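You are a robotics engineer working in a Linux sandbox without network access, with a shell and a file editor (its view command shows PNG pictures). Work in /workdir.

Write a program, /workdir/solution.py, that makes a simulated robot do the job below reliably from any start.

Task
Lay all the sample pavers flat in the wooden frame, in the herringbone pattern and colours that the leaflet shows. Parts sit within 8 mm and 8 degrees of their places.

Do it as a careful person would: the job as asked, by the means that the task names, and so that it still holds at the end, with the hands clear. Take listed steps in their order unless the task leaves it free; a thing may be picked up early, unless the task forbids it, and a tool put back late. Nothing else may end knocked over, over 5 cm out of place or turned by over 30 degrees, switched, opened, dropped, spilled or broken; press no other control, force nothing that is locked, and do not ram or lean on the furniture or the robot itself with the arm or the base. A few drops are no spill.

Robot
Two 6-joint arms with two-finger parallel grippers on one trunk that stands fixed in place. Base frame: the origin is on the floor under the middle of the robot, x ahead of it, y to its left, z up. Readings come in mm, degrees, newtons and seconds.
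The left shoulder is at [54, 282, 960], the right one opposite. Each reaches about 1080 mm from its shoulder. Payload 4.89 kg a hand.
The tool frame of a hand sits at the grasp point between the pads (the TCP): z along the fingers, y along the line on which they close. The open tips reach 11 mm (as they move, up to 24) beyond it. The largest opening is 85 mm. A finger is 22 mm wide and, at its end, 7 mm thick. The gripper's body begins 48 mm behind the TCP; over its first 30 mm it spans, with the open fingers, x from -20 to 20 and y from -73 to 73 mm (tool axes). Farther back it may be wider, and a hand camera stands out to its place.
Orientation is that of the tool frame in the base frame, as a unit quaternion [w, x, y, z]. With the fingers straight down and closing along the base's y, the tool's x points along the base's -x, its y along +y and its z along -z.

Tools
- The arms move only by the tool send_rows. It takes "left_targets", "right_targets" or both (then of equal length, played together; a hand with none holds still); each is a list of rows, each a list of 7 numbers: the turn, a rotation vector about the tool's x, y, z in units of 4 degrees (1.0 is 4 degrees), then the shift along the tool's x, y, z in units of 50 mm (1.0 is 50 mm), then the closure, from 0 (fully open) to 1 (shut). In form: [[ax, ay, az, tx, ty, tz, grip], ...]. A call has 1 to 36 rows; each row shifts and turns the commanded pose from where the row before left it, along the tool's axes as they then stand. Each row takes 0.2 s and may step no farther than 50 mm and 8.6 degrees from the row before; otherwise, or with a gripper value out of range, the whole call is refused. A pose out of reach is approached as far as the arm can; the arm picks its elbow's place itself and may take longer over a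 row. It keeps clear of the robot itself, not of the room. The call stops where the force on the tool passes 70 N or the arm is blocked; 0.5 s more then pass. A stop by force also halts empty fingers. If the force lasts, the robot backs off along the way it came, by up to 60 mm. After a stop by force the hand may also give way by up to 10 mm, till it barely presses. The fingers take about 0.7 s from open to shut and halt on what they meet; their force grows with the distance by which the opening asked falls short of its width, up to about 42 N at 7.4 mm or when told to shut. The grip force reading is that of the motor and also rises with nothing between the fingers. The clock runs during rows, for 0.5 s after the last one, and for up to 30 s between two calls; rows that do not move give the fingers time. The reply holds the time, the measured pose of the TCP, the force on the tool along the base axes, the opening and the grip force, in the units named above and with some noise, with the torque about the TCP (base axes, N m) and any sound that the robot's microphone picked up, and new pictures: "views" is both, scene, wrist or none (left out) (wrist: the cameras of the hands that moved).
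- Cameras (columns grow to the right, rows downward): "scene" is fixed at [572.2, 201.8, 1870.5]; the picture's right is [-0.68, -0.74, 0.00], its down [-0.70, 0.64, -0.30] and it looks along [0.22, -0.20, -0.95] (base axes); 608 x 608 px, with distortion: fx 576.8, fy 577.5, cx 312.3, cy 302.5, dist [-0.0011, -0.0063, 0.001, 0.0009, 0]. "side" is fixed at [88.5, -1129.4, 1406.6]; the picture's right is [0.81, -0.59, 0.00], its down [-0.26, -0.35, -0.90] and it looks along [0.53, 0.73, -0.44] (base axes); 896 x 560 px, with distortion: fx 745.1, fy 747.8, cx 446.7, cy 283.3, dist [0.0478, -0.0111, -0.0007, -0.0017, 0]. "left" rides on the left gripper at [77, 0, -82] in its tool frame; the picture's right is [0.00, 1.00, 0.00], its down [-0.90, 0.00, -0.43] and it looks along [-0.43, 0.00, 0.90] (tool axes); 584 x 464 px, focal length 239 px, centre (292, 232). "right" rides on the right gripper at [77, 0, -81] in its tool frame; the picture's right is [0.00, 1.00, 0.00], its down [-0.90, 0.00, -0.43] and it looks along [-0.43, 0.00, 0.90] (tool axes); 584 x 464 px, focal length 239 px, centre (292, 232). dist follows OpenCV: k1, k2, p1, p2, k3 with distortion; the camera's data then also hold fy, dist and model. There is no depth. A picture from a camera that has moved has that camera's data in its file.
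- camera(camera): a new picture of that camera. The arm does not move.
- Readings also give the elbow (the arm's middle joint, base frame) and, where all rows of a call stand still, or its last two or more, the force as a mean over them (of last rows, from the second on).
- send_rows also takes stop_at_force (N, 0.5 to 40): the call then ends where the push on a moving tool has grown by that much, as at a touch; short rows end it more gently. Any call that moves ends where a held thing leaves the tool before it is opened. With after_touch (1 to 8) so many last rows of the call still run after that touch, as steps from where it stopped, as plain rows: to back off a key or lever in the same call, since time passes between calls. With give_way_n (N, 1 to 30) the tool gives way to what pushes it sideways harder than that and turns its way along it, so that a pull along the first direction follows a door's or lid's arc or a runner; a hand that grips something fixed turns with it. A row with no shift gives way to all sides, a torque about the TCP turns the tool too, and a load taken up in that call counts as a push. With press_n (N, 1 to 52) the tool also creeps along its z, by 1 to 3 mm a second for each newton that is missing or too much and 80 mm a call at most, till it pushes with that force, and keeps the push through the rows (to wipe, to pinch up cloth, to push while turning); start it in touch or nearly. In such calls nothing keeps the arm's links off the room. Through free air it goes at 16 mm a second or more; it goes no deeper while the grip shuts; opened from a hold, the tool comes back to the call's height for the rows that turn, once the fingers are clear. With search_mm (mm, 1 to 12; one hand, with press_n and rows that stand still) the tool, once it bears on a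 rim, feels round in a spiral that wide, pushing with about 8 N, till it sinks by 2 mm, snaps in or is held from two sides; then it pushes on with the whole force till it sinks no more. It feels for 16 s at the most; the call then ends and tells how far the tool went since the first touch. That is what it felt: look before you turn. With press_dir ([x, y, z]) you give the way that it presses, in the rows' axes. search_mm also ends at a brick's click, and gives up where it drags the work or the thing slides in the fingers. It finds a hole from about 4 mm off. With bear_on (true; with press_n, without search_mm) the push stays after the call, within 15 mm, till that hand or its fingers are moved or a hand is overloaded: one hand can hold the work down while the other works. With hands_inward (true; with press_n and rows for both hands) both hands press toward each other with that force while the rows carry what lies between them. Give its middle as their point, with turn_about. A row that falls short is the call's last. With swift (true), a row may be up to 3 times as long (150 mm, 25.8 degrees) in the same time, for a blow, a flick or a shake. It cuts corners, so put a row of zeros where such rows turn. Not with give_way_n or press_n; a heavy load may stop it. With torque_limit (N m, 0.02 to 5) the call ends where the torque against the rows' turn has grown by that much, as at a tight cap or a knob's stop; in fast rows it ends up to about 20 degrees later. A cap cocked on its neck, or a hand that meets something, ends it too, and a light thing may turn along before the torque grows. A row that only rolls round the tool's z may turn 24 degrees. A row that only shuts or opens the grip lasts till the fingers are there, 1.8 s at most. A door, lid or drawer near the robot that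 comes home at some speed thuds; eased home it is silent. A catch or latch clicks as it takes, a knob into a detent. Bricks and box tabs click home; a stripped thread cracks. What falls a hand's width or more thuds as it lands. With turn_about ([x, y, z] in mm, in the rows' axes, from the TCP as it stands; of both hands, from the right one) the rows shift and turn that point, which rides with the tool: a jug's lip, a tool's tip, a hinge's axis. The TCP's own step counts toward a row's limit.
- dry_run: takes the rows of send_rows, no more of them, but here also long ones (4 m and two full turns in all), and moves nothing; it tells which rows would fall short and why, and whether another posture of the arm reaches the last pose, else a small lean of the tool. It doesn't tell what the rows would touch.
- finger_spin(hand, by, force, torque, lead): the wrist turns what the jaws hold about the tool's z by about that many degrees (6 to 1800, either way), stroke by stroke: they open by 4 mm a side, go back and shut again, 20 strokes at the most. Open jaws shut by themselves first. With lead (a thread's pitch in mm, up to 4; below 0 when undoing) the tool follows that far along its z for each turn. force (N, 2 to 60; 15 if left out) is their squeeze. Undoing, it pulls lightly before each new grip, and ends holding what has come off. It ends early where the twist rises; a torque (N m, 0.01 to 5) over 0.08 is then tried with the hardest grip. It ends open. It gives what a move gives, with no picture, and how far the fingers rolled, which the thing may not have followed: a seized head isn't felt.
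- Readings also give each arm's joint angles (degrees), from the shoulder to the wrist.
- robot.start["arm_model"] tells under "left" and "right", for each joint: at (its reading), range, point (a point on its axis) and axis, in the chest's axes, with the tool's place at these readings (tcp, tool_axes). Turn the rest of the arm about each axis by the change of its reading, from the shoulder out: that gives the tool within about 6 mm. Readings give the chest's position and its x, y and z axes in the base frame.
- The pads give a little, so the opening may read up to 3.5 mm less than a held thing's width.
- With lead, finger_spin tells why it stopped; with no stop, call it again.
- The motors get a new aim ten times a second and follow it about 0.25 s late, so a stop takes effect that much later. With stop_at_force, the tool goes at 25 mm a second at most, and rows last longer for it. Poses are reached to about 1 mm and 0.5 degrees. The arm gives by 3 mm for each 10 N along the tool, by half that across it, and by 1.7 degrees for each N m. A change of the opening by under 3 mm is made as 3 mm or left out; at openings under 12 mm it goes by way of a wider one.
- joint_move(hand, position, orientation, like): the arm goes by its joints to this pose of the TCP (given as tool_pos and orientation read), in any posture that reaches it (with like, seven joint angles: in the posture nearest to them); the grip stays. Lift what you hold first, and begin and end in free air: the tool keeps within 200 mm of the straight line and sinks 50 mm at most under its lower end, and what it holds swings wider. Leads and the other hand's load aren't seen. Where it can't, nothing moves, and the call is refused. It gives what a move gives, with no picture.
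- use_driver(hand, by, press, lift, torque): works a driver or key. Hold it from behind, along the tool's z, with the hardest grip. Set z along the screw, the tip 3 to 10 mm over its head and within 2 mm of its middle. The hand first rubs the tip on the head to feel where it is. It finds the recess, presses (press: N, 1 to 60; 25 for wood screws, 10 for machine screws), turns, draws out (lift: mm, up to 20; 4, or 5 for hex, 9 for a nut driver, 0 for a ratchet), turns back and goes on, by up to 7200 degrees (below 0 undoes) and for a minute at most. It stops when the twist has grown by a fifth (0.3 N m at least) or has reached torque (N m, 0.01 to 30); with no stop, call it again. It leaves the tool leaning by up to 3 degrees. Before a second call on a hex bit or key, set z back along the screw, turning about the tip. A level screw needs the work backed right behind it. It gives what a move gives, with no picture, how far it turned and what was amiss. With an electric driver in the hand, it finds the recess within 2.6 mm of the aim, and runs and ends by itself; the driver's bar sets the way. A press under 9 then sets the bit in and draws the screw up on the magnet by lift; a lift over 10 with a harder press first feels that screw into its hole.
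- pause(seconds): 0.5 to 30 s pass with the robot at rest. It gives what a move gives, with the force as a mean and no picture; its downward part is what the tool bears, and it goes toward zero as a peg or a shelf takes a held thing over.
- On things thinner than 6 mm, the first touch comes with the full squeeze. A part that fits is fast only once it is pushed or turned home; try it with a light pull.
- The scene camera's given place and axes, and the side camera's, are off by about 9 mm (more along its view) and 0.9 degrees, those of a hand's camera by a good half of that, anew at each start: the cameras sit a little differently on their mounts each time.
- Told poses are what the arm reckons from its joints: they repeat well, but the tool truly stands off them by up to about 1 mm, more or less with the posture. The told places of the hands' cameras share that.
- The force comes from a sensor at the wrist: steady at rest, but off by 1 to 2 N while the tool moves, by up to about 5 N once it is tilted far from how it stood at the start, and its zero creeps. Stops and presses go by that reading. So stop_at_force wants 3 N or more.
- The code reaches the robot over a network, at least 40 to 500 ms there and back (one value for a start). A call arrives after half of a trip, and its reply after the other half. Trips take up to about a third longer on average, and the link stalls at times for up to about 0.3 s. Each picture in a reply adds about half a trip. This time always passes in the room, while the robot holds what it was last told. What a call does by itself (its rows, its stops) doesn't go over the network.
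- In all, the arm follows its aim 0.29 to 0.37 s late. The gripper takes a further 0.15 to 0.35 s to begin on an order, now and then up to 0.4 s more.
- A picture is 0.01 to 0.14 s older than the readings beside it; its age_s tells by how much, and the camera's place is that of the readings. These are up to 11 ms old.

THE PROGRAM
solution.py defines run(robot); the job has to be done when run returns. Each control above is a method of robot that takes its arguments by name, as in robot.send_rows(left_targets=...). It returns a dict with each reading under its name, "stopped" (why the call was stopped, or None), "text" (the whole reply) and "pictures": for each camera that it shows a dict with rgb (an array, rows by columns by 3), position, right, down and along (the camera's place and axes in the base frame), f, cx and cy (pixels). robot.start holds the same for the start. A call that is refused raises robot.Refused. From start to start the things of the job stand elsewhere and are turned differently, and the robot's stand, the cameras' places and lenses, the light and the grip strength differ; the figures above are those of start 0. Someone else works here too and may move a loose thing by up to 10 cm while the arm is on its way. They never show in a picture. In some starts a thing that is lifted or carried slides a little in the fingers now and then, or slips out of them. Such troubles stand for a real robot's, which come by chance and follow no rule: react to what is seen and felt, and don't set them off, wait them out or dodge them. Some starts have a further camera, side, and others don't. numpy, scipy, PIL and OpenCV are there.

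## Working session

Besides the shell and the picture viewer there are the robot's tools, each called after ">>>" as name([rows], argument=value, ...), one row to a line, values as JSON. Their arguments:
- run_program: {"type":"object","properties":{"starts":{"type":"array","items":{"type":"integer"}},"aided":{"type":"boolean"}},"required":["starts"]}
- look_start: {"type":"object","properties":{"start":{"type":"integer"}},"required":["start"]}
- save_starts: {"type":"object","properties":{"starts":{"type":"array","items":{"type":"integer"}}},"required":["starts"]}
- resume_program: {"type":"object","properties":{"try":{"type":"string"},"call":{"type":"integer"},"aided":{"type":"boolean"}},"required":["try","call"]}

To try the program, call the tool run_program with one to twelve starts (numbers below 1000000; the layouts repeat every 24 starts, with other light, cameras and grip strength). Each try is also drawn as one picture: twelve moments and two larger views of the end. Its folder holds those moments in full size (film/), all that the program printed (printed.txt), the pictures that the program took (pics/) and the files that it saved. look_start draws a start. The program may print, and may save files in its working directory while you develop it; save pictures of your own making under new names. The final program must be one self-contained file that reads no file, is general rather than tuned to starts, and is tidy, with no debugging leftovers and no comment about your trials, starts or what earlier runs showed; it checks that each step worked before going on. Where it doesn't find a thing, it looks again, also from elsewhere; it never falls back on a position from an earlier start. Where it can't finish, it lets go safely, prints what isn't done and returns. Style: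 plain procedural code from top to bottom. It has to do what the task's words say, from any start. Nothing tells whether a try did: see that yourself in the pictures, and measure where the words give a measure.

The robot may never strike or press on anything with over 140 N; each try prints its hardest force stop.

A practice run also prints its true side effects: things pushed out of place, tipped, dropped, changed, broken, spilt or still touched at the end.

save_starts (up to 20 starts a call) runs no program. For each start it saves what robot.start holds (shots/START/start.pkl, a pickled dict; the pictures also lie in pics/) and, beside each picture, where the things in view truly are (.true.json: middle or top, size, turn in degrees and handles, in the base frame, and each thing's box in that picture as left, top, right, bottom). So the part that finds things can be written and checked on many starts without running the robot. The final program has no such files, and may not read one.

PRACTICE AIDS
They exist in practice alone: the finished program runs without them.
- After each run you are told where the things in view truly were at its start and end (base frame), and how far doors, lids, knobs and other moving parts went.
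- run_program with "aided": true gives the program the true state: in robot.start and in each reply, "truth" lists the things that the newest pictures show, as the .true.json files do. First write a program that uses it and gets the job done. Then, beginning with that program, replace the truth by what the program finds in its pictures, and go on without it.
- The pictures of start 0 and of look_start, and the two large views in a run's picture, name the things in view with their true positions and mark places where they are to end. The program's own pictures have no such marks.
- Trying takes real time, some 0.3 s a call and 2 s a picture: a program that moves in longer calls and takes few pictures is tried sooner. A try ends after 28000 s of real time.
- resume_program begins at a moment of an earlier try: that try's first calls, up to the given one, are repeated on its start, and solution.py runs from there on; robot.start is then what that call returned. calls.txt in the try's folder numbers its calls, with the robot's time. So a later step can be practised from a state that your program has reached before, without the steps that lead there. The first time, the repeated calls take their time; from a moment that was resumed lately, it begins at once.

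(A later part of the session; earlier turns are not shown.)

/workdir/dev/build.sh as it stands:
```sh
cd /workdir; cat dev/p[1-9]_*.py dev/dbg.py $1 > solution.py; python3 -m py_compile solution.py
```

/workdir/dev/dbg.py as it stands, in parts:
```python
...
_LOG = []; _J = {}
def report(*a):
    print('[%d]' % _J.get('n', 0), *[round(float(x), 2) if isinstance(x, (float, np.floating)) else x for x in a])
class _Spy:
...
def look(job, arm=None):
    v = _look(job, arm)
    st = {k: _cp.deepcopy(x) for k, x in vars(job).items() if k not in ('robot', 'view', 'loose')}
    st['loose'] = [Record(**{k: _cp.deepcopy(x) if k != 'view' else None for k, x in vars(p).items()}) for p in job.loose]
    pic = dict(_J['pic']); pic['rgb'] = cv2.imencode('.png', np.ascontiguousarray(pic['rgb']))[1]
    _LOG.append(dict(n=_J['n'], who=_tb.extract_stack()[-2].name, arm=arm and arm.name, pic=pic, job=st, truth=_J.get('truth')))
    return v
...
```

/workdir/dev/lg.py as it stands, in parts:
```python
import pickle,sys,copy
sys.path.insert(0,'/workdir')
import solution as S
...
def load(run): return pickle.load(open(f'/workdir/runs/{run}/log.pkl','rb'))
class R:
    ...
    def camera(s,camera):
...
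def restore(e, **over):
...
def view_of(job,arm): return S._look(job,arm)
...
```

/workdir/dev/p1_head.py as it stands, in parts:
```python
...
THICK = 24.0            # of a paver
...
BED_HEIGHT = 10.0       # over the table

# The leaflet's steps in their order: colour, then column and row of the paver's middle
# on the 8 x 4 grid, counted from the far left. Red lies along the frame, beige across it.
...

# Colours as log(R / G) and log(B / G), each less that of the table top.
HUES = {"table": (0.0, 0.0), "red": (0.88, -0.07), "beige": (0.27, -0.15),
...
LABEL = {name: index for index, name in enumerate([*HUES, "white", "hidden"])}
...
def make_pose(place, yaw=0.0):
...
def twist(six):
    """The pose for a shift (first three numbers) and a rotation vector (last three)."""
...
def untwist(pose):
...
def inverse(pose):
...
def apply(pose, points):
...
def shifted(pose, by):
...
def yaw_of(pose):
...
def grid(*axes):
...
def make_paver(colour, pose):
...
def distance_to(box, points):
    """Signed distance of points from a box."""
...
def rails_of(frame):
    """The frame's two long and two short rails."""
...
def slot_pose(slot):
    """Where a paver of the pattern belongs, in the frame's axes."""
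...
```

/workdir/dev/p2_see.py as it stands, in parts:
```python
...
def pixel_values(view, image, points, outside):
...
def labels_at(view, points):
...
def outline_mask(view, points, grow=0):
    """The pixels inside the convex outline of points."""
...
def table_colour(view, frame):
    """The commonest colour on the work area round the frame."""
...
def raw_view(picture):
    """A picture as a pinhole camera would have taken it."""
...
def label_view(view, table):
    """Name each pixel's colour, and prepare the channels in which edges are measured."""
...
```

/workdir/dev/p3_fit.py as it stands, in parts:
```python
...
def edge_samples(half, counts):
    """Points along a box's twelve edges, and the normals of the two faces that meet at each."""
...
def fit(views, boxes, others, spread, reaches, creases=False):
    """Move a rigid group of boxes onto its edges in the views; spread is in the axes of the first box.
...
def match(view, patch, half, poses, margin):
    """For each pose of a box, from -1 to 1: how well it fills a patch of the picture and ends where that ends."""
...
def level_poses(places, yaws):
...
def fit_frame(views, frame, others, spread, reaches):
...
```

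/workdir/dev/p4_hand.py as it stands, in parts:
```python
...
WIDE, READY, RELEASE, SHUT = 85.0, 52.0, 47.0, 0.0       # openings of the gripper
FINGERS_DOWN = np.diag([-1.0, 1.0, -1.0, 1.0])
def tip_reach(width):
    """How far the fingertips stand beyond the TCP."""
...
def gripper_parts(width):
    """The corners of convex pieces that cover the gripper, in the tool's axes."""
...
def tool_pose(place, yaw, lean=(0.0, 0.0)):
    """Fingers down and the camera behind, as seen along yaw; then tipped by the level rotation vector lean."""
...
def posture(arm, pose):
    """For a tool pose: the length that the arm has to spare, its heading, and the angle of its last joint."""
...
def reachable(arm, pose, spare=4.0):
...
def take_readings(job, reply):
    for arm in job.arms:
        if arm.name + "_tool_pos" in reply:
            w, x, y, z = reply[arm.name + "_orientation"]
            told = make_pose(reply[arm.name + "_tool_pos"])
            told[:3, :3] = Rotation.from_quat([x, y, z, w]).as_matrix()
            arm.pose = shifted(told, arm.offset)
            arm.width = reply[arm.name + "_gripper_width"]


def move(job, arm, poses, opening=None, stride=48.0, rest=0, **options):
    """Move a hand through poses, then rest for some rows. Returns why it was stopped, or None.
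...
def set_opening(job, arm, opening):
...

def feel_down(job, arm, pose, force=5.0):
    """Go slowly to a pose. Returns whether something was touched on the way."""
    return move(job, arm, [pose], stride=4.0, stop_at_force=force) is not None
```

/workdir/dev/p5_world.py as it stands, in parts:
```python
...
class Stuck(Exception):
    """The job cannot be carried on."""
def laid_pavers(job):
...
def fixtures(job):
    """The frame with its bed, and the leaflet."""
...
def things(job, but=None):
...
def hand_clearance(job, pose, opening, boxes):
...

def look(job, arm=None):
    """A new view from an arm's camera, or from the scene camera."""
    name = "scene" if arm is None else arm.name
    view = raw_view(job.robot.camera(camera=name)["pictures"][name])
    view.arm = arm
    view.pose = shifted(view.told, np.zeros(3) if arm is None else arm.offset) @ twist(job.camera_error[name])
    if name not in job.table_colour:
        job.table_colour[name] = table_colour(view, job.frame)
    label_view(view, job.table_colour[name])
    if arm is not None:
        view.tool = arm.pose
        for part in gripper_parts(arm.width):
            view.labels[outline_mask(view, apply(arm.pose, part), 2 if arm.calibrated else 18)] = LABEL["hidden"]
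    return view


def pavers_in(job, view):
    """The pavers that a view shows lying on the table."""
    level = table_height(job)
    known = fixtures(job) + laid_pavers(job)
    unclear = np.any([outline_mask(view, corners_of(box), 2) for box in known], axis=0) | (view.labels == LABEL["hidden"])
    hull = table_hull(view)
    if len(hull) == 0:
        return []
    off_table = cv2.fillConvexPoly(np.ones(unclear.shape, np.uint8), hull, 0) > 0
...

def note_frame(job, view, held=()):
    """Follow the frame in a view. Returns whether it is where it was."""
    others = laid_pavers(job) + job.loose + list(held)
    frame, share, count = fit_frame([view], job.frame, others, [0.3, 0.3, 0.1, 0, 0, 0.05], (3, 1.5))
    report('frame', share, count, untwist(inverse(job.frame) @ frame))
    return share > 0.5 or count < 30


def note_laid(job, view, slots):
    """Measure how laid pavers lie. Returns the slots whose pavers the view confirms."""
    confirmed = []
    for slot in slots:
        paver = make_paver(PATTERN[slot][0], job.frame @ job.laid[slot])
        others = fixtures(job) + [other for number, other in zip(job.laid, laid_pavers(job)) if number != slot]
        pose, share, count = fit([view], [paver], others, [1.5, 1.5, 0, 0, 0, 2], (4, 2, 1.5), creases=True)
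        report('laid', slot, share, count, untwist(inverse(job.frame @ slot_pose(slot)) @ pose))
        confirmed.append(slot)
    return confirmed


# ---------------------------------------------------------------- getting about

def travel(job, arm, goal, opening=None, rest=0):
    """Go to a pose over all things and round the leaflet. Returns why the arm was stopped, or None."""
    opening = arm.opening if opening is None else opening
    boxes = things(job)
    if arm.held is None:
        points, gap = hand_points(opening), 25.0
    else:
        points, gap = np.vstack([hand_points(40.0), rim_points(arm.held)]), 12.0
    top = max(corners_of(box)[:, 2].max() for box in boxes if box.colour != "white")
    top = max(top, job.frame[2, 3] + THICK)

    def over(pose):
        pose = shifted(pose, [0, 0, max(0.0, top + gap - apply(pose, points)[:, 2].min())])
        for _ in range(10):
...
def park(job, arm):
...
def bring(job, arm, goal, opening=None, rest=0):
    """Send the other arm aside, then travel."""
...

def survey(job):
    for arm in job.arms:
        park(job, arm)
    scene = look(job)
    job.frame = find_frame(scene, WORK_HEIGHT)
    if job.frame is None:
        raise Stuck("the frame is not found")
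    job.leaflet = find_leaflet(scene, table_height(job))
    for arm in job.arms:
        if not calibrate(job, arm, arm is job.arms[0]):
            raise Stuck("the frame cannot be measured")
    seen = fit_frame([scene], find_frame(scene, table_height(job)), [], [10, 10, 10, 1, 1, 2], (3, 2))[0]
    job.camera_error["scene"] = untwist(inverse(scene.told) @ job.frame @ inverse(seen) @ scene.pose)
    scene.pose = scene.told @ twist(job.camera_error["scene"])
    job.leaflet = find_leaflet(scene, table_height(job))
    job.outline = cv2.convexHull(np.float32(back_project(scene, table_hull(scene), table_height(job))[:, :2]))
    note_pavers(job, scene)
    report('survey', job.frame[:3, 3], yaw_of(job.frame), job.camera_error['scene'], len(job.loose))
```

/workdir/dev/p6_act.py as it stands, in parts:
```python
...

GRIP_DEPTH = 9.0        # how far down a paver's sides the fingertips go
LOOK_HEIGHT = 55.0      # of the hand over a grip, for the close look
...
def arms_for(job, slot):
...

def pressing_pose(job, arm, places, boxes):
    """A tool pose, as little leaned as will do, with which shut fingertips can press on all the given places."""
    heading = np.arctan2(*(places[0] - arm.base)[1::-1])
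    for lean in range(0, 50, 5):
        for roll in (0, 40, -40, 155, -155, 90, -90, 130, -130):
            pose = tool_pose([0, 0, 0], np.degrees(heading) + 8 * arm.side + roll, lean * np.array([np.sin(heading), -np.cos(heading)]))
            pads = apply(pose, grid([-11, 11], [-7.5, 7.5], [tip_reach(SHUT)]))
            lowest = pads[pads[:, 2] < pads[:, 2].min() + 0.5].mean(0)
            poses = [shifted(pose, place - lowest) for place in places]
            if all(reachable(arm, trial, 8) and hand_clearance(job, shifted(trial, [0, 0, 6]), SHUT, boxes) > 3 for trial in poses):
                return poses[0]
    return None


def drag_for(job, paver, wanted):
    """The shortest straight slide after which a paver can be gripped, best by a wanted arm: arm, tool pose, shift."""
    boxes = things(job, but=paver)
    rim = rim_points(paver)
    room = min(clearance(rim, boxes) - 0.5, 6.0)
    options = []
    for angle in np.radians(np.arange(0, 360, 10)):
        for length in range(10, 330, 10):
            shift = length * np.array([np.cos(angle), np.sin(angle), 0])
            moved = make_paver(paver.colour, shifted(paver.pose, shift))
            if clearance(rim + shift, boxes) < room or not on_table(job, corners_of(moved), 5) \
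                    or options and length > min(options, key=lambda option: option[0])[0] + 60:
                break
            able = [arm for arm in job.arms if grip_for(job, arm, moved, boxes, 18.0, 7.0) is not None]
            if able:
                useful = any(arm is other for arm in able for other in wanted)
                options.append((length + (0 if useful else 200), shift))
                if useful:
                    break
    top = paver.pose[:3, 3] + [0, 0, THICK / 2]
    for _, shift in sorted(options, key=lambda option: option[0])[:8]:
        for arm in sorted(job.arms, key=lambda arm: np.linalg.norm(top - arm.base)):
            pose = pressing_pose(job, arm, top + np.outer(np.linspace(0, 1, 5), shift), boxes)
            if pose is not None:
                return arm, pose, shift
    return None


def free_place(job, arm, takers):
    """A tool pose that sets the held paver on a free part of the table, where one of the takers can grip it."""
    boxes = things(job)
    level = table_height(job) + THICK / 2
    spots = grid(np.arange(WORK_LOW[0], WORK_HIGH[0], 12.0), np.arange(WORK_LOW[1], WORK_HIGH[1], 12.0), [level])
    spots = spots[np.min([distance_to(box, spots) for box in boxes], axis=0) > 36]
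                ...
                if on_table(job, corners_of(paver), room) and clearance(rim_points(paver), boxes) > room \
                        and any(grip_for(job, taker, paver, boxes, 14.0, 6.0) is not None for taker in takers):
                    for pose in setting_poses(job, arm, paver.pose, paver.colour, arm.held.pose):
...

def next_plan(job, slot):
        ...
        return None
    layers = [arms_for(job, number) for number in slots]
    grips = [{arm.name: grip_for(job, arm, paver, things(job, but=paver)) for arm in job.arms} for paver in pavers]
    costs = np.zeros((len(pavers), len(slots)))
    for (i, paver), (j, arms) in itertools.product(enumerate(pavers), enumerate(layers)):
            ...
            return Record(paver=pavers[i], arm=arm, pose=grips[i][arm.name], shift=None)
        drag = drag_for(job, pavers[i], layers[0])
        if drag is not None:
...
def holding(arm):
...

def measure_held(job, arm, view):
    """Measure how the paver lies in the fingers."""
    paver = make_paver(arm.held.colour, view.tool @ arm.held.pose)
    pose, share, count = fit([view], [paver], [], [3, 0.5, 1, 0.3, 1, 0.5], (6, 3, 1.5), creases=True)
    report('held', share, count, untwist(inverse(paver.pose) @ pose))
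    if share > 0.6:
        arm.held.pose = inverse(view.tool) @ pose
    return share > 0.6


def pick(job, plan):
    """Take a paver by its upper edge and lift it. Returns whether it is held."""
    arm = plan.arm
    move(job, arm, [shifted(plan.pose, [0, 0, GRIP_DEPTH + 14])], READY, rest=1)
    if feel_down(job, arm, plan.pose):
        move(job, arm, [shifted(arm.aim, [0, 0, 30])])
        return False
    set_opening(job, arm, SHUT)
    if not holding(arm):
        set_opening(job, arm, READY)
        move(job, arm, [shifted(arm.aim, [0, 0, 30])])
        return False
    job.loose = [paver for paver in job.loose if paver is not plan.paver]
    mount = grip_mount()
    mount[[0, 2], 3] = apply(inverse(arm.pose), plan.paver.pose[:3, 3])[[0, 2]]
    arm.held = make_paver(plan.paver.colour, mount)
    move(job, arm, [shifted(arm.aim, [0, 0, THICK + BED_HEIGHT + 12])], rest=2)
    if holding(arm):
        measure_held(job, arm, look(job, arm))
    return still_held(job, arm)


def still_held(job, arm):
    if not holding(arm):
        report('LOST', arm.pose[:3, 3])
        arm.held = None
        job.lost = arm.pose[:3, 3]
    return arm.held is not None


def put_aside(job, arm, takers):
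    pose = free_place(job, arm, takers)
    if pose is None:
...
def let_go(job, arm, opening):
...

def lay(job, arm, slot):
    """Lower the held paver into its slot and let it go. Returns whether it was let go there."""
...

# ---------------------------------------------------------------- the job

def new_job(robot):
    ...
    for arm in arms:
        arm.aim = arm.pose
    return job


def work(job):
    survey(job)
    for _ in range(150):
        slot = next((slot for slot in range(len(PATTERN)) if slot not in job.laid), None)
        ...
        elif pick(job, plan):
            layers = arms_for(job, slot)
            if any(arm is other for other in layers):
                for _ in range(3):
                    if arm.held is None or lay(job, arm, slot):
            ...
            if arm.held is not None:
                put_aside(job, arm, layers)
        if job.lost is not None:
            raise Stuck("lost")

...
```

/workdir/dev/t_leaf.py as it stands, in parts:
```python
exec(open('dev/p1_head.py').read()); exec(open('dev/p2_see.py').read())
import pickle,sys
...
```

>>> run_program(starts=[0], aided=true)

```text
start 0: the program ran to its end; ended at 54 s after 46 calls; force stops 0; side effects: none; picture: runs/007_start0/film.png
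truly, at the start (base frame, mm): grey half paver middle [948.0, 73.0, 752.0], turned 56.0 degrees; beige paver middle [643.0, -220.0, 752.0], turned 96.0 degrees; beige paver middle [939.0, 178.0, 752.0], turned -51.0 degrees; grey half paver middle [620.0, 159.0, 752.0], turned -6.0 degrees; red paver middle [935.0, -323.0, 752.0], turned 58.0 degrees; red paver middle [721.0, 222.0, 752.0], turned 104.0 degrees; red paver middle [743.0, 363.0, 752.0], turned 100.0 degrees; red paver middle [766.0, -289.0, 752.0], turned -176.0 degrees; grey half paver middle [752.0, -450.0, 752.0], turned 76.0 degrees; beige paver middle [956.0, -475.0, 752.0], turned 21.0 degrees; beige paver middle [845.0, 280.0, 752.0], turned -112.0 degrees; beige paver middle [733.0, -548.0, 752.0], turned 24.0 degrees; grey half paver middle [789.0, 169.0, 752.0], turned -82.0 degrees; grey half paver middle [636.0, 85.0, 752.0], turned -51.0 degrees; red paver middle [1072.0, 386.0, 752.0], turned -40.0 degrees; red paver middle [650.0, -335.0, 752.0], turned 16.0 degrees
truly, at the end (base frame, mm): grey half paver middle [948.0, 73.0, 752.0], turned 56.0 degrees; beige paver middle [643.0, -220.0, 752.0], turned 96.0 degrees; beige paver middle [939.0, 178.0, 752.0], turned -51.0 degrees; grey half paver middle [620.0, 159.0, 752.0], turned -6.0 degrees; red paver middle [935.0, -323.0, 752.0], turned 58.0 degrees; red paver middle [721.0, 222.0, 752.0], turned 104.0 degrees; red paver middle [743.0, 363.0, 752.0], turned 100.0 degrees; red paver middle [766.0, -289.0, 752.0], turned -176.0 degrees; grey half paver middle [752.0, -450.0, 752.0], turned 76.0 degrees; beige paver middle [956.0, -475.0, 752.0], turned 21.0 degrees; beige paver middle [845.0, 280.0, 752.0], turned -112.0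 degrees; beige paver middle [733.0, -548.0, 752.0], turned 24.0 degrees; grey half paver middle [789.0, 169.0, 752.0], turned -82.0 degrees; grey half paver middle [636.0, 85.0, 752.0], turned -51.0 degrees; red paver middle [1072.0, 386.0, 752.0], turned -40.0 degrees; red paver middle [650.0, -335.0, 752.0], turned 16.0 degrees
[-0.1  0.4 -0.1] [-0.1  0.4 -0.1] [-0.2  0.4 -0.1] [-0.2  0.4 -0.1] [-0.2  0.4 -0.1] [-0.2  0.4 -0.1] [-0.2  0.4 -0.1] [-0.2  0.4 -0.1]
[0.7 0.4 0. ] [ 0.7  0.5 -0.1] [ 0.8  0.5 -0.1] [ 0.7  0.5 -0.1] [0.8 0.5 0. ] [ 0.7  0.5 -0.1] [ 0.8  0.5 -0.1] [ 0.7  0.5 -0.1]
[-0.7 -0.1  0.1] [-0.7 -0.2  0.2] [-0.7 -0.2  0.2] [-0.7 -0.2  0.2] [-0.7 -0.2  0.2] [-0.7 -0.2  0.2] [-0.7 -0.2  0.2] [-0.7 -0.2  0.2]
[-0.1 -0.2  0.6] [-0.2 -0.2  0.7] [-0.2 -0.2  0.7] [-0.2 -0.2  0.7] [-0.2 -0.2  0.7] [-0.2 -0.2  0.7] [-0.2 -0.2  0.7] [-0.2 -0.2  0.7]
[0.4 0.2 0.4] [0.4 0.2 0.5] [0.4 0.2 0.5] [0.4 0.2 0.5] [0.4 0.2 0.5] [0.4 0.2 0.5] [0.4 0.2 0.5] [0.4 0.2 0.5]
['stopped', 'text', 'taken', 'truth', 'pictures'] [-1.0, -0.0028, 0.0022]
real 29 cpu 0 robot 54
```

```bash
cd /workdir; sh dev/build.sh; python3 - <<'E'
import sys; sys.path.insert(0,'dev')
from t_laid import *
for name in ('right','left'):
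    M=[];I=[]
    for i,e in enumerate(L):
        if e['arm']!=name or 40<i<66 or 112<i<158: continue
        a=next(a for a in e['job']['arms'] if a.name==name)
        p=dict(e['pic']); p['rgb']=np.zeros((4,4,3)); M.append(inverse(shifted(a.pose,-a.offset))@raw_view(p).told); I.append((i,e['who'][:4],a.pose[:3,3].round(0),round(yaw_of(a.pose@FINGERS_DOWN))))
    for m,i in list(zip(M,I))[:26]: print(name,*i,m[:3,3],untwist(inverse(M[0])@m)[3:])
E
```

```text
right 1 cali [787. -94. 930.] 0 [ 76.22   0.04 -80.8 ] [ 0. -0. -0.]
right 2 cali [ 777. -164.  830.] -90 [ 76.89   0.74 -81.21] [ 0.02  0.03 -0.09]
right 3 cali [ 727. -114.  870.] 170 [ 77.87   0.09 -80.86] [ 0.05  0.04 -0.1 ]
right 4 cali [ 777. -114.  851.] 90 [ 76.92  -0.55 -80.89] [ 0.05 -0.03 -0.11]
right 5 cali [ 827. -113.  861.] 0 [ 76.54  -0.06 -80.79] [ 0.07 -0.01 -0.09]
right 6 cali [ 757. -174.  852.] 0 [ 76.23  -0.43 -81.12] [ 0.05 -0.01  0.02]
right 25 look [ 769. -290.  830.] 3 [ 76.08  -0.25 -80.75] [ 0.01  0.   -0.1 ]
right 26 pick [ 768. -288.  821.] 4 [ 75.99  -0.08 -81.1 ] [ 0.07 -0.03 -0.08]
right 27 lay [734.  75. 816.] 90 [ 76.91  -0.69 -81.04] [ 0.12 -0.01 -0.01]
right 28 lay [733.  77. 817.] 90 [ 76.94  -0.74 -80.99] [ 0.05 -0.03 -0.06]
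right 29 lay [734.  77. 817.] 90 [ 77.14  -0.64 -81.09] [ 0.03 -0.04 -0.07]
right 30 lay [733.  77. 842.] 90 [ 76.88  -0.64 -81.05] [ 0.11 -0.   -0.06]
right 79 look [ 936. -323.  830.] 56 [ 76.46  -0.59 -80.78] [ 0.06 -0.02  0.02]
right 80 pick [ 934. -323.  821.] 57 [ 76.51  -0.73 -80.94] [ 0.06  0.04 -0.05]
right 81 lay [857. -51. 817.] 90 [ 77.35  -0.9  -81.12] [-0.01  0.03 -0.1 ]
right 82 lay [858. -50. 842.] 89 [ 77.02  -0.38 -81.19] [ 0.04  0.03 -0.09]
right 87 look [ 664. -442.  831.] -61 [ 76.22   0.52 -81.24] [ 0.07 -0.04 -0.02]
right 88 pick [ 662. -440.  822.] -60 [ 76.57   0.4  -81.17] [ 0.06 -0.03  0.04]
right 89 lay [797. -71. 817.] 0 [ 75.99  -0.1  -81.15] [ 0.17 -0.01 -0.04]
right 90 lay [796. -72. 842.] 0 [ 76.16  -0.06 -80.64] [ 0.01  0.03 -0.01]
right 91 look [ 957. -475.  830.] 22 [ 76.1   -0.29 -81.15] [ 0.03 -0.02 -0.08]
right 92 pick [ 958. -474.  821.] 21 [ 76.04  -0.45 -81.27] [0.08 0.   0.02]
right 93 lay [ 838. -112.  817.] 0 [ 76.28  -0.05 -81.09] [ 0.05 -0.03  0.02]
right 94 lay [ 838. -112.  842.] 0 [ 76.04  -0.34 -81.3 ] [ 0.08  0.05 -0.  ]
right 99 look [ 856. -426.  830.] -50 [ 76.36   0.56 -81.1 ] [ 0.07 -0.04 -0.1 ]
right 100 look [ 753. -450.  831.] -15 [ 75.99   0.17 -81.19] [-0.03 -0.09 -0.03]
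left 7 cali [786.  -9. 936.] 0 [ 77.56  -0.06 -81.25] [ 0. -0. -0.]
left 8 cali [776.  60. 837.] 90 [ 77.08   0.46 -81.41] [-0.01  0.05 -0.01]
left 9 cali [726.  10. 876.] -170 [ 76.67  -0.03 -81.11] [-0.13  0.03  0.01]
left 10 cali [776.  10. 857.] -90 [ 76.99  -0.54 -81.71] [-0.01  0.05 -0.01]
left 11 cali [826.  10. 867.] 0 [ 77.35  -0.07 -81.6 ] [-0.04  0.09  0.09]
left 12 cali [756.  70. 857.] 0 [ 77.26  -0.35 -81.29] [ 0.03  0.01 -0.03]
left 13 look [636.  85. 830.] -50 [ 77.18  -0.42 -81.29] [-0.09 -0.01  0.04]
left 14 pick [638.  84. 821.] -52 [ 76.86  -0.25 -81.73] [0.05 0.03 0.04]
left 15 lay [857.  95. 815.] 0 [ 77.14  -0.11 -81.89] [ 0.03  0.11 -0.02]
left 16 lay [857.  95. 840.] 0 [ 77.08  -0.02 -81.39] [ 0.04  0.04 -0.04]
left 17 look [ 643. -222.  830.] -84 [ 76.71  -0.17 -81.38] [-0.08  0.04 -0.05]
left 18 pick [ 644. -220.  822.] -84 [ 76.64  -0.2  -81.6 ] [-0.07  0.04 -0.02]
left 19 lay [836.  54. 816.] 0 [ 76.98   0.03 -81.48] [-0.02 -0.01  0.04]
left 20 lay [837.  54. 842.] 0 [ 77.12  -0.11 -81.73] [0.04 0.08 0.07]
left 21 look [941. 179. 830.] -52 [ 77.31  -0.02 -81.16] [-0.05 -0.03 -0.01]
left 22 pick [940. 179. 822.] -51 [ 77.02  -0.08 -81.36] [-0.05 -0.01 -0.01]
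left 23 lay [795.  96. 816.] 0 [ 77.08  -0.27 -81.67] [ 0.01  0.05 -0.01]
left 24 lay [796.  95. 839.] 0 [ 76.99  -0.07 -81.54] [-0.02 -0.02 -0.02]
left 31 look [724. 224. 831.] -76 [ 76.74  -0.4  -81.21] [-0.05  0.01  0.02]
left 32 pick [722. 222. 822.] -76 [ 76.94  -0.38 -81.38] [-0.11  0.01  0.02]
left 33 lay [775.  33. 818.] -90 [ 76.67  -0.39 -81.12] [0.01 0.09 0.01]
left 34 lay [775.  33. 818.] -90 [ 76.96  -0.53 -81.48] [-0.06  0.   -0.04]
left 35 lay [776.  33. 818.] -90 [ 76.86  -0.33 -81.38] [-0.06 -0.01 -0.05]
left 36 look [642.  38. 830.] -90 [ 77.25  -0.42 -81.57] [-0.1  -0.   -0.03]
left 37 pick [642.  38. 822.] -90 [ 76.57  -0.2  -81.62] [0.03 0.08 0.03]
left 38 lay [775.  33. 817.] -90 [ 76.79  -0.17 -81.25] [-0.04 -0.05 -0.02]
```

```bash
cd /workdir; cp -r dev dev_v1; python3 - <<'E'
def sub(path, old, new, count=1):
    s=open(path).read(); assert old in s, (path, old); open(path,'w').write(s.replace(old,new,count))
def between(path, start, end, new):
    s=open(path).read(); a=s.index(start); b=s.index(end,a); open(path,'w').write(s[:a]+new+s[b:])

between('dev/p1_head.py', "# The leaflet's steps", "# Colours as log", '''# The leaflet's steps, a line each: colour, then column and row of the paver's middle on the 8 x 4 grid,
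# counted from the far left. Red lies along the frame, beige across it.
PATTERN = [("grey", 0, 0), ("beige", 1, 0.5), ("beige", 0, 1.5),
           ("red", 0.5, 3), ("red", 1.5, 2), ("grey", 2, 0),
           ("grey", 2, 3), ("red", 2.5, 1), ("red", 3.5, 0),
           ("beige", 5, 0.5), ("beige", 4, 1.5), ("beige", 3, 2.5),
           ("red", 4.5, 3), ("grey", 6, 0), ("grey", 7, 0),
           ("red", 5.5, 2), ("red", 6.5, 1), ("beige", 7, 2.5), ("grey", 6, 3)]

''')
between('dev/p4_hand.py', "def feel_down", "    return move(job, arm, [pose], stride=4.0", '''def feel_down(job, arm, pose, force=5.0, stride=3.0):
    """Go slowly to a pose. Returns whether something was touched on the way."""
''')
sub('dev/p4_hand.py','stride=4.0, stop_at_force','stride=stride, stop_at_force')
sub('dev/p4_hand.py','''            arm.width = reply[arm.name + "_gripper_width"]
''','''            arm.width = reply[arm.name + "_gripper_width"]
            arm.force = np.array(reply[arm.name + "_contact_force"])
''')
between('dev/p5_world.py','def look(job','def pavers_in','''def look(job, arm=None):
    """A new view from an arm's camera, or from the scene camera."""
    name = "scene" if arm is None else arm.name
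    view = raw_view(job.robot.camera(camera=name)["pictures"][name])
    view.arm = arm
    if arm is not None:
        view.tool = view.told @ inverse(arm.mount)
        view.tool[:3, 3] = arm.pose[:3, 3]
        view.told = view.tool @ arm.mount
    view.pose = view.told @ twist(job.camera_error[name])
    if name not in job.table_colour:
        job.table_colour[name] = table_colour(view, job.frame)
    label_view(view, job.table_colour[name])
    if arm is not None:
        for part in gripper_parts(arm.width):
            view.labels[outline_mask(view, apply(view.tool, part), 2 if arm.calibrated else 18)] = LABEL["hidden"]
    return view


''')
between('dev/p5_world.py','def note_frame','# ---------------------------------------------------------------- getting','''def note_frame(job, view, held=()):
    """Follow the frame in a view. Returns whether it is where it was."""
    others = laid_pavers(job) + job.loose + list(held)
    frame, share, count = fit_frame([view], job.frame, others, [0.2, 0.2, 0.1, 0, 0, 0.03], (3, 1.5))
    report('frame', share, count, untwist(inverse(job.frame) @ frame))
    if share > 0.6:
        job.frame = frame
    return share > 0.5 or count < 30


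def note_laid(job, view, slot):
    """Measure how a laid paver lies. Returns whether the view shows it there, flat on the bed."""
    paver = make_paver(PATTERN[slot][0], job.frame @ job.laid[slot])
    others = fixtures(job) + [other for number, other in zip(job.laid, laid_pavers(job)) if number != slot]
    top = paver.pose @ make_pose([0, 0, THICK / 2])
    spots = apply(top, grid(*np.linspace(-0.6, 0.6, 5) * paver.half[:2, None], [0]))
    if np.mean(labels_at(view, spots) == LABEL[paver.colour]) < 0.6:
        report('laid', slot, 'colour', np.mean(labels_at(view, spots) == LABEL[paver.colour]))
        return False
    shade = np.median(pixel_values(view, view.channels, spots, 0), axis=1)
    likeness = np.exp(-np.sum((view.channels - shade) ** 2, axis=2) / (0.3 * np.linalg.norm(shade)) ** 2)
    likeness = np.float32(np.where(view.labels == LABEL["hidden"], 0.5, likeness))
    around = np.arange(-7.0, 8)
    poses = level_poses(top[:3, 3] + grid(around, around, [0]), yaw_of(top) + around[1:-1] * 1.5)
    scores = match(view, likeness, paver.half * [1, 1, 0] - [1.5, 1.5, 0], poses, 1.5)
    paver.pose = shifted(poses[scores.argmax()], [0, 0, -THICK / 2])
    pose, share, count = fit([view], [paver], others, [0.7, 0.7, 0, 0, 0, 1], (2, 1.5))
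    report('laid', slot, 'score', scores.max(), share, count, untwist(inverse(slot_pose(slot)) @ inverse(job.frame) @ pose)[[0, 1, 5]],
           'coarse', untwist(inverse(paver.pose) @ pose)[[0, 1, 5]], 'moved', untwist(inverse(job.frame @ job.laid[slot]) @ pose)[[0, 1, 5]])
    if share > 0.5:
        job.laid[slot] = inverse(job.frame) @ pose
    return share > 0.5


''')
p='dev/p6_act.py'
between(p,'GRIP_DEPTH = 9.0','def pressing_pose','''GRIP_DEPTH = 7.0        # how far down a paver's sides the fingertips go
OFF_CENTRE = 15.0       # a long paver is held this far from its middle if that frees the fingers of its neighbours
LOOK_HEIGHT = 55.0      # of the hand over a grip, for the close look


def turns_of(colour):
    """The turns that leave a paver looking the same."""
    return (0, 90, 180, 270) if colour == "grey" else (0, 180)


def grip_mount(aside=0.0):
    """A held paver's pose in the tool's axes."""
    return inverse(tool_pose([-aside, 0, THICK / 2 - GRIP_DEPTH + tip_reach(40)], 0))


def grip_for(job, arm, paver, mount, boxes, spare=6.0, room=2.5):
    """The tool pose with which an arm best takes a paver by its upper edge, or None."""
    options = []
    for turn in turns_of(paver.colour):
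        pose = paver.pose @ make_pose([0, 0, 0], turn) @ inverse(mount)
        if reachable(arm, pose, spare):
            free = hand_clearance(job, pose, READY, boxes)
            if free >= room:
                options.append((abs(posture(arm, pose)[2]) - 20 * min(free, 8), turn, pose))
    return min(options)[2] if options else None


def fall_height(job, pose, boxes):
    """How far over a pose the hand has to stay because the fingers meet something."""
    return next(height for height in np.arange(0.0, 100) if
                min(hand_clearance(job, shifted(pose, [0, 0, height]), opening, boxes) for opening in (40.0, RELEASE)) >= 0.2)


def setting_poses(job, arm, target, colour, mount):
    """The tool poses with which an arm can set a held paver down at a target, the best first."""
    boxes = things(job)
    leaflet = [box for box in boxes if box.colour == "white"]
    poses = [target @ make_pose([0, 0, 0], turn) @ inverse(mount) for turn in turns_of(colour)]
    poses = [pose for pose in poses if reachable(arm, pose) and reachable(arm, shifted(pose, [0, 0, 40]), 2)
             and hand_clearance(job, pose, READY, leaflet) > 0]
    return sorted(poses, key=lambda pose: (fall_height(job, pose, boxes) > 3, abs(posture(arm, pose)[2])))


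def ways_to_lay(job, slot):
    """How a paver for a slot is best held, and the arms that can lay it so."""
    colour, boxes = PATTERN[slot][0], fixtures(job)
    boxes += [make_paver(PATTERN[number][0], job.frame @ slot_pose(number)) for number in {*range(slot), *job.laid} - {slot}]
    ways = []
    for mount in (grip_mount(),) if colour == "grey" else (grip_mount(), grip_mount(OFF_CENTRE)):
        falls = [min([fall_height(job, pose, boxes) for pose in setting_poses(job, arm, job.frame @ slot_pose(slot), colour, mount)],
                     default=np.inf) for arm in job.arms]
        arms = [arm for arm, fall in zip(job.arms, falls) if fall < min(falls) + 3]
        ways.append((min(falls) + 3 * len(ways), Record(mount=mount, arms=arms)))
    return min(ways, key=lambda way: way[0])[1]


''')
sub(p,'def drag_for(job, paver, wanted):','def drag_for(job, paver, way):')
sub(p,'grip_for(job, arm, moved, boxes, 18.0, 7.0)','grip_for(job, arm, moved, way.mount, boxes, 18.0, 7.0)')
sub(p,'for other in wanted)','for other in way.arms)')
sub(p,'def free_place(job, arm, takers):\n    """A tool pose that sets the held paver on a free part of the table, where one of the takers can grip it."""\n    boxes = things(job)','def free_place(job, arm, way):\n    """A tool pose that sets the held paver on a free part of the table, where it can be taken in a given way."""\n    boxes, takers = things(job), way.arms')
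sub(p,'grip_for(job, taker, paver, boxes, 14.0, 6.0)','grip_for(job, taker, paver, way.mount, boxes, 14.0, 6.0)')
between(p,'    layers = [arms_for(job, number)','    costs = np.zeros','''    layers = [job.ways[number].arms for number in slots]
    mount = job.ways[slot].mount
    grips = [{arm.name: grip_for(job, arm, paver, mount, things(job, but=paver)) for arm in job.arms} for paver in pavers]
''')
sub(p,'drag_for(job, pavers[i], layers[0])','drag_for(job, pavers[i], job.ways[slot])')
between(p,'def measure_held','def still_held','''def measure_held(job, arm, view):
    """Measure how the paver lies in the fingers. Returns whether the view shows it clearly."""
    before = view.tool @ arm.held.pose
    pose, share, count = fit([view], [make_paver(arm.held.colour, before)], [], [8, 0.5, 6, 0.3, 10, 0.5], (12, 6, 3, 1.5), creases=True)
    change = untwist(inverse(before) @ pose)
    report('held', share, count, change)
    if abs(change[4]) < 2.5 and abs(change[2]) < 1.5:
        paver = make_paver(arm.held.colour, before @ make_pose([*change[:2], 0]))
        pose, share, count = fit([view], [paver], [], [2, 0.5, 0.3, 0, 0.1, 0.3], (2, 1.5))
    if share > 0.6:
        arm.held.pose = inverse(view.tool) @ pose
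    return share > 0.6


def pick(job, plan):
    """Take a paver by its upper edge and lift it. Returns whether it is held."""
    arm = plan.arm
    move(job, arm, [shifted(plan.pose, [0, 0, GRIP_DEPTH + 8])], READY, rest=1)
    if feel_down(job, arm, plan.pose):
        move(job, arm, [shifted(arm.aim, [0, 0, 30])])
        return False
    set_opening(job, arm, SHUT)
    if not holding(arm):
        report('MISSED', arm.width)
        set_opening(job, arm, READY)
        move(job, arm, [shifted(arm.aim, [0, 0, 30])])
        return False
    job.loose = [paver for paver in job.loose if paver is not plan.paver]
    mount = grip_mount()
    mount[[0, 2], 3] = apply(inverse(arm.pose), plan.paver.pose[:3, 3])[[0, 2]]
    arm.held = make_paver(plan.paver.colour, mount)
    move(job, arm, [shifted(arm.aim, [0, 0, THICK + BED_HEIGHT + 12])], rest=2)
    if holding(arm):
        measure_held(job, arm, look(job, arm))
    return still_held(job, arm)


''')
sub(p,'def put_aside(job, arm, takers):\n    pose = free_place(job, arm, takers)','def put_aside(job, arm, way):\n    pose = free_place(job, arm, way)')
between(p,'def lay(job','# ---------------------------------------------------------------- the job','''def roomiest_pose(job, slot):
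    """The pose near a slot's own that keeps farthest from the rails and from the pavers as they lie."""
    paver = make_paver(PATTERN[slot][0], job.frame @ slot_pose(slot))
    rim = edge_samples(paver.half * [1, 1, 0], [*(paver.half[:2] // 2).astype(int), 0])[0]
    near = [box for box in rails_of(job.frame) + laid_pavers(job) if distance_to(box, apply(paver.pose, rim)).min() < 8]

    def crowding(values):
        points = apply(paver.pose @ twist(values), rim)
        return np.array([max(1.5 - distance_to(box, points).min(), 0) for box in near])

    values = least_squares(lambda trial: [*crowding([*trial[:2], 0, 0, 0, trial[2]]), *trial * [0.5, 0.5, 0.8]], np.zeros(3), diff_step=None).x
    report('roomiest', slot, values, crowding([*values[:2], 0, 0, 0, values[2]]).max())
    return paver.pose @ make_pose([*values[:2], 0], values[2])


def insert(job, arm, pose, fall):
    """Lower the held paver between its neighbours; where it catches, work it in with a small circling move.

    The pose is the hand's with the paver on the bed. Returns whether it has come down to within fall of that."""
    last = np.inf
    for force in (5.0, 7.0, 10.0, 13.0, 16.0):
        feel_down(job, arm, shifted(pose, [0, 0, fall - 3]), force, 1.5)
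        height = arm.pose[2, 3] - pose[2, 3]
        report('down', height, fall, (arm.pose - pose)[:2, 3], arm.force, arm.width)
        if height < fall + 2.5:
            return True
        if height > last - 0.5 or not holding(arm):
            return False
        last = height
        corners = [(0, 1), (1, 1), (1, -1), (-1, -1), (-1, 1), (0, 1), (0, 0)]
        move(job, arm, [shifted(pose, [*job.frame[:2, :2] @ corner * 1.8, height - 0.3 * number])
                        for number, corner in enumerate(corners)], stride=1.3)
    return False


def lay(job, arm, slot):
    """Lower the held paver into its slot and let it go. Returns whether it was let go there."""
    colour = arm.held.colour
    target = job.frame @ slot_pose(slot)
    pose = setting_poses(job, arm, target, colour, arm.held.pose)[0]
    turn = inverse(target) @ pose @ arm.held.pose
    bring(job, arm, shifted(pose, [0, 0, THICK + 8]), rest=2)
    if not still_held(job, arm):
        return False
    view = look(job, arm)
    measure_held(job, arm, view)
    note_frame(job, view, [make_paver(colour, view.tool @ arm.held.pose)])
    pose = roomiest_pose(job, slot) @ turn @ inverse(arm.held.pose)
    move(job, arm, [shifted(pose, [0, 0, THICK + 3])], rest=1)
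    fall = fall_height(job, pose, things(job))
    if not insert(job, arm, pose, fall):
        move(job, arm, [shifted(arm.aim, [0, 0, 10]), shifted(pose, [0, 0, THICK + 8])])
        return False
    if fall > 3:
        move(job, arm, [shifted(arm.aim, [0, 0, 1.0])])
    released = inverse(job.frame) @ arm.pose @ arm.held.pose @ inverse(turn)
    report('release', slot, fall, untwist(inverse(slot_pose(slot)) @ released), arm.force)
    let_go(job, arm, RELEASE)
    job.laid[slot] = make_pose([*released[:2, 3], THICK / 2], yaw_of(released))
    move(job, arm, [shifted(arm.aim, [0, 0, 12])])
    travel(job, arm, shifted(pose, [0, 0, 45]), WIDE, rest=3)
    job.view = look(job, arm)
    note_frame(job, job.view)
    note_laid(job, job.view, slot)
    return True


''')
sub(p,'''        arm.aim = arm.pose
''','''        arm.aim = arm.pose
        arm.mount = inverse(arm.pose) @ raw_view(start["pictures"][arm.name]).told
''')
sub(p,'''    survey(job)
''','''    survey(job)
    job.ways = [ways_to_lay(job, slot) for slot in range(len(PATTERN))]
    report('ways', [(int(way.mount[0, 3]), ''.join(arm.name[0] for arm in way.arms)) for way in job.ways])
''')
sub(p,'layers = arms_for(job, slot)\n            if any(arm is other for other in layers):\n                for _ in range(3):','if any(arm is other for other in job.ways[slot].arms):\n                for _ in range(2):')
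sub(p,'put_aside(job, arm, layers)','put_aside(job, arm, job.ways[slot])')
sub(p,'''            raise Stuck("lost")''','''            move(job, arm, [shifted(arm.aim, [0, 0, 40])], WIDE, rest=2)
            look(job, arm)
            park(job, arm)
            look(job)
            raise Stuck("lost")''')
sub(p,'for _ in range(150):','for _ in range(80):')
sub('dev/dbg.py',"('robot', 'view', 'loose')","('robot', 'view', 'loose', 'ways')")
sub('dev/dbg.py',"""def report(*a):
    print('[%d]' % _J.get('n', 0), *[round(float(x), 2) if isinstance(x, (float, np.floating)) else x for x in a])""","""_OUT = open('log.txt', 'w') if __name__ != 'solution' or not __import__('os').environ.get('OFFLINE') else __import__('sys').stdout
def report(*a):
    line = ['[%d]' % _J.get('n', 0), *[round(float(x), 2) if isinstance(x, (float, np.floating)) else x for x in a]]
    print(*line, file=_OUT, flush=True)
    if a[0].isupper() and _OUT.name == 'log.txt': print(*line)""")
sub('dev/lg.py',"import pickle,sys,copy\n","import pickle,sys,copy,os\nos.environ['OFFLINE']='1'\n")
E
sh dev/build.sh; python3 - <<'E'
import sys; sys.path.insert(0,'/workdir/dev')
from lg import *
import time
L=load('006_start0')
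for i,s in ((16,0),(20,1),(24,2),(30,3),(66,4),(70,5),(74,6),(78,7),(82,8),(103,13),(107,14)):
    job,arm=restore(L[i],camera_error={'right':np.array([-0.3,2.94,5.04,0.25,0.16,0.27]),'left':np.array([0.82,-5.18,5.87,-0.03,-0.43,0.23])},frame=make_pose([795.54,-50.09,750],-89.98))
    p=dict(L[i]['pic']); p['rgb']=np.zeros((4,4,3)); arm.pose=shifted(arm.pose,-arm.offset); arm.mount=inverse(arm.pose)@raw_view(p).told
    if arm.name=='left': arm.pose=shifted(arm.pose,[.98,-.45,.14])
    v=view_of(job,arm); t=time.time(); note_laid(job,v,s)
print(time.time()-t)
job,arm=restore(L[13]); t=time.time()
ways=[ways_to_lay(job,s) for s in range(19)]
print([(int(way.mount[0, 3]), ''.join(arm.name[0] for arm in way.arms)) for way in ways],time.time()-t)
job,arm=restore(L[30]); job.laid[1]=shifted(job.laid[1],[0,-2.3,0]); roomiest_pose(job,4); roomiest_pose(job,5)
E
```

```text
[0] laid 0 score 0.9 0.91 66 [ 0.55 -0.46 -0.29] coarse [ 0.28  1.3  -0.21] moved [ 0.28 -0.7  -0.21]
[0] laid 1 score 0.61 0.96 92 [-2.   -0.19 -2.44] coarse [1.58 0.58 0.58] moved [-1.39 -0.5  -2.42]
[0] laid 2 score 0.73 0.93 94 [-0.11  0.13 -1.49] coarse [ 1.56  0.16 -0.23] moved [-0.44  0.13 -1.73]
[0] laid 3 score 0.89 1.0 92 [-0.64  0.51  0.78] coarse [-0.56  0.25 -0.74] moved [-0.57  0.24  0.76]
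[0] laid 4 score 0.91 0.62 69 [-1.69 -0.51 -0.75] coarse [-0.17 -0.04 -0.38] moved [-1.17 -0.04 -0.38]
[0] laid 5 score 0.93 0.97 62 [ 1.56  1.01 -0.93] coarse [-0.53  1.86  0.81] moved [ 1.52  0.88 -0.69]
[0] laid 6 score 0.84 0.45 44 [-1.21 -1.27 -0.18] coarse [-0.51  0.51 -1.72] moved [-1.52 -1.5  -0.22]
[0] laid 7 score 0.91 0.83 72 [-0.61  1.89 -1.71] coarse [ 0.09 -0.01  0.  ] moved [-0.92  1.99 -1.5 ]
[0] laid 8 score 0.88 0.96 92 [-0.16 -0.38 -0.93] coarse [-1.11  0.24  0.71] moved [-0.11  0.27 -0.79]
[0] laid 13 score 0.93 0.92 62 [ 0.48 -4.51  4.1 ] coarse [-0.24  1.2  -0.59] moved [ 0.64 -4.82  3.91]
[0] laid 14 score 0.94 0.84 62 [-0.32 -1.05  0.02] coarse [-0.41  1.87  1.6 ] moved [-0.36 -1.12  0.1 ]
0.01877593994140625
[(0, 'l'), (-15, 'rl'), (-15, 'rl'), (-15, 'rl'), (-15, 'rl'), (0, 'rl'), (0, 'rl'), (-15, 'rl'), (-15, 'r'), (-15, 'r'), (-15, 'rl'), (0, 'rl'), (-15, 'rl'), (0, 'r'), (0, 'r'), (-15, 'rl'), (0, 'r'), (-15, 'rl'), (0, 'rl')] 0.7200412750244141
[0] roomiest 4 [ 0.12 -1.17  0.02] 1.75
[0] roomiest 5 [0. 0. 0.] 0.0
```

```bash
cd /workdir; sed -i 's/, np.zeros(3), diff_step=None).x/, np.zeros(3)).x/' dev/p6_act.py; sh dev/build.sh
```

```text
(no output)
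```

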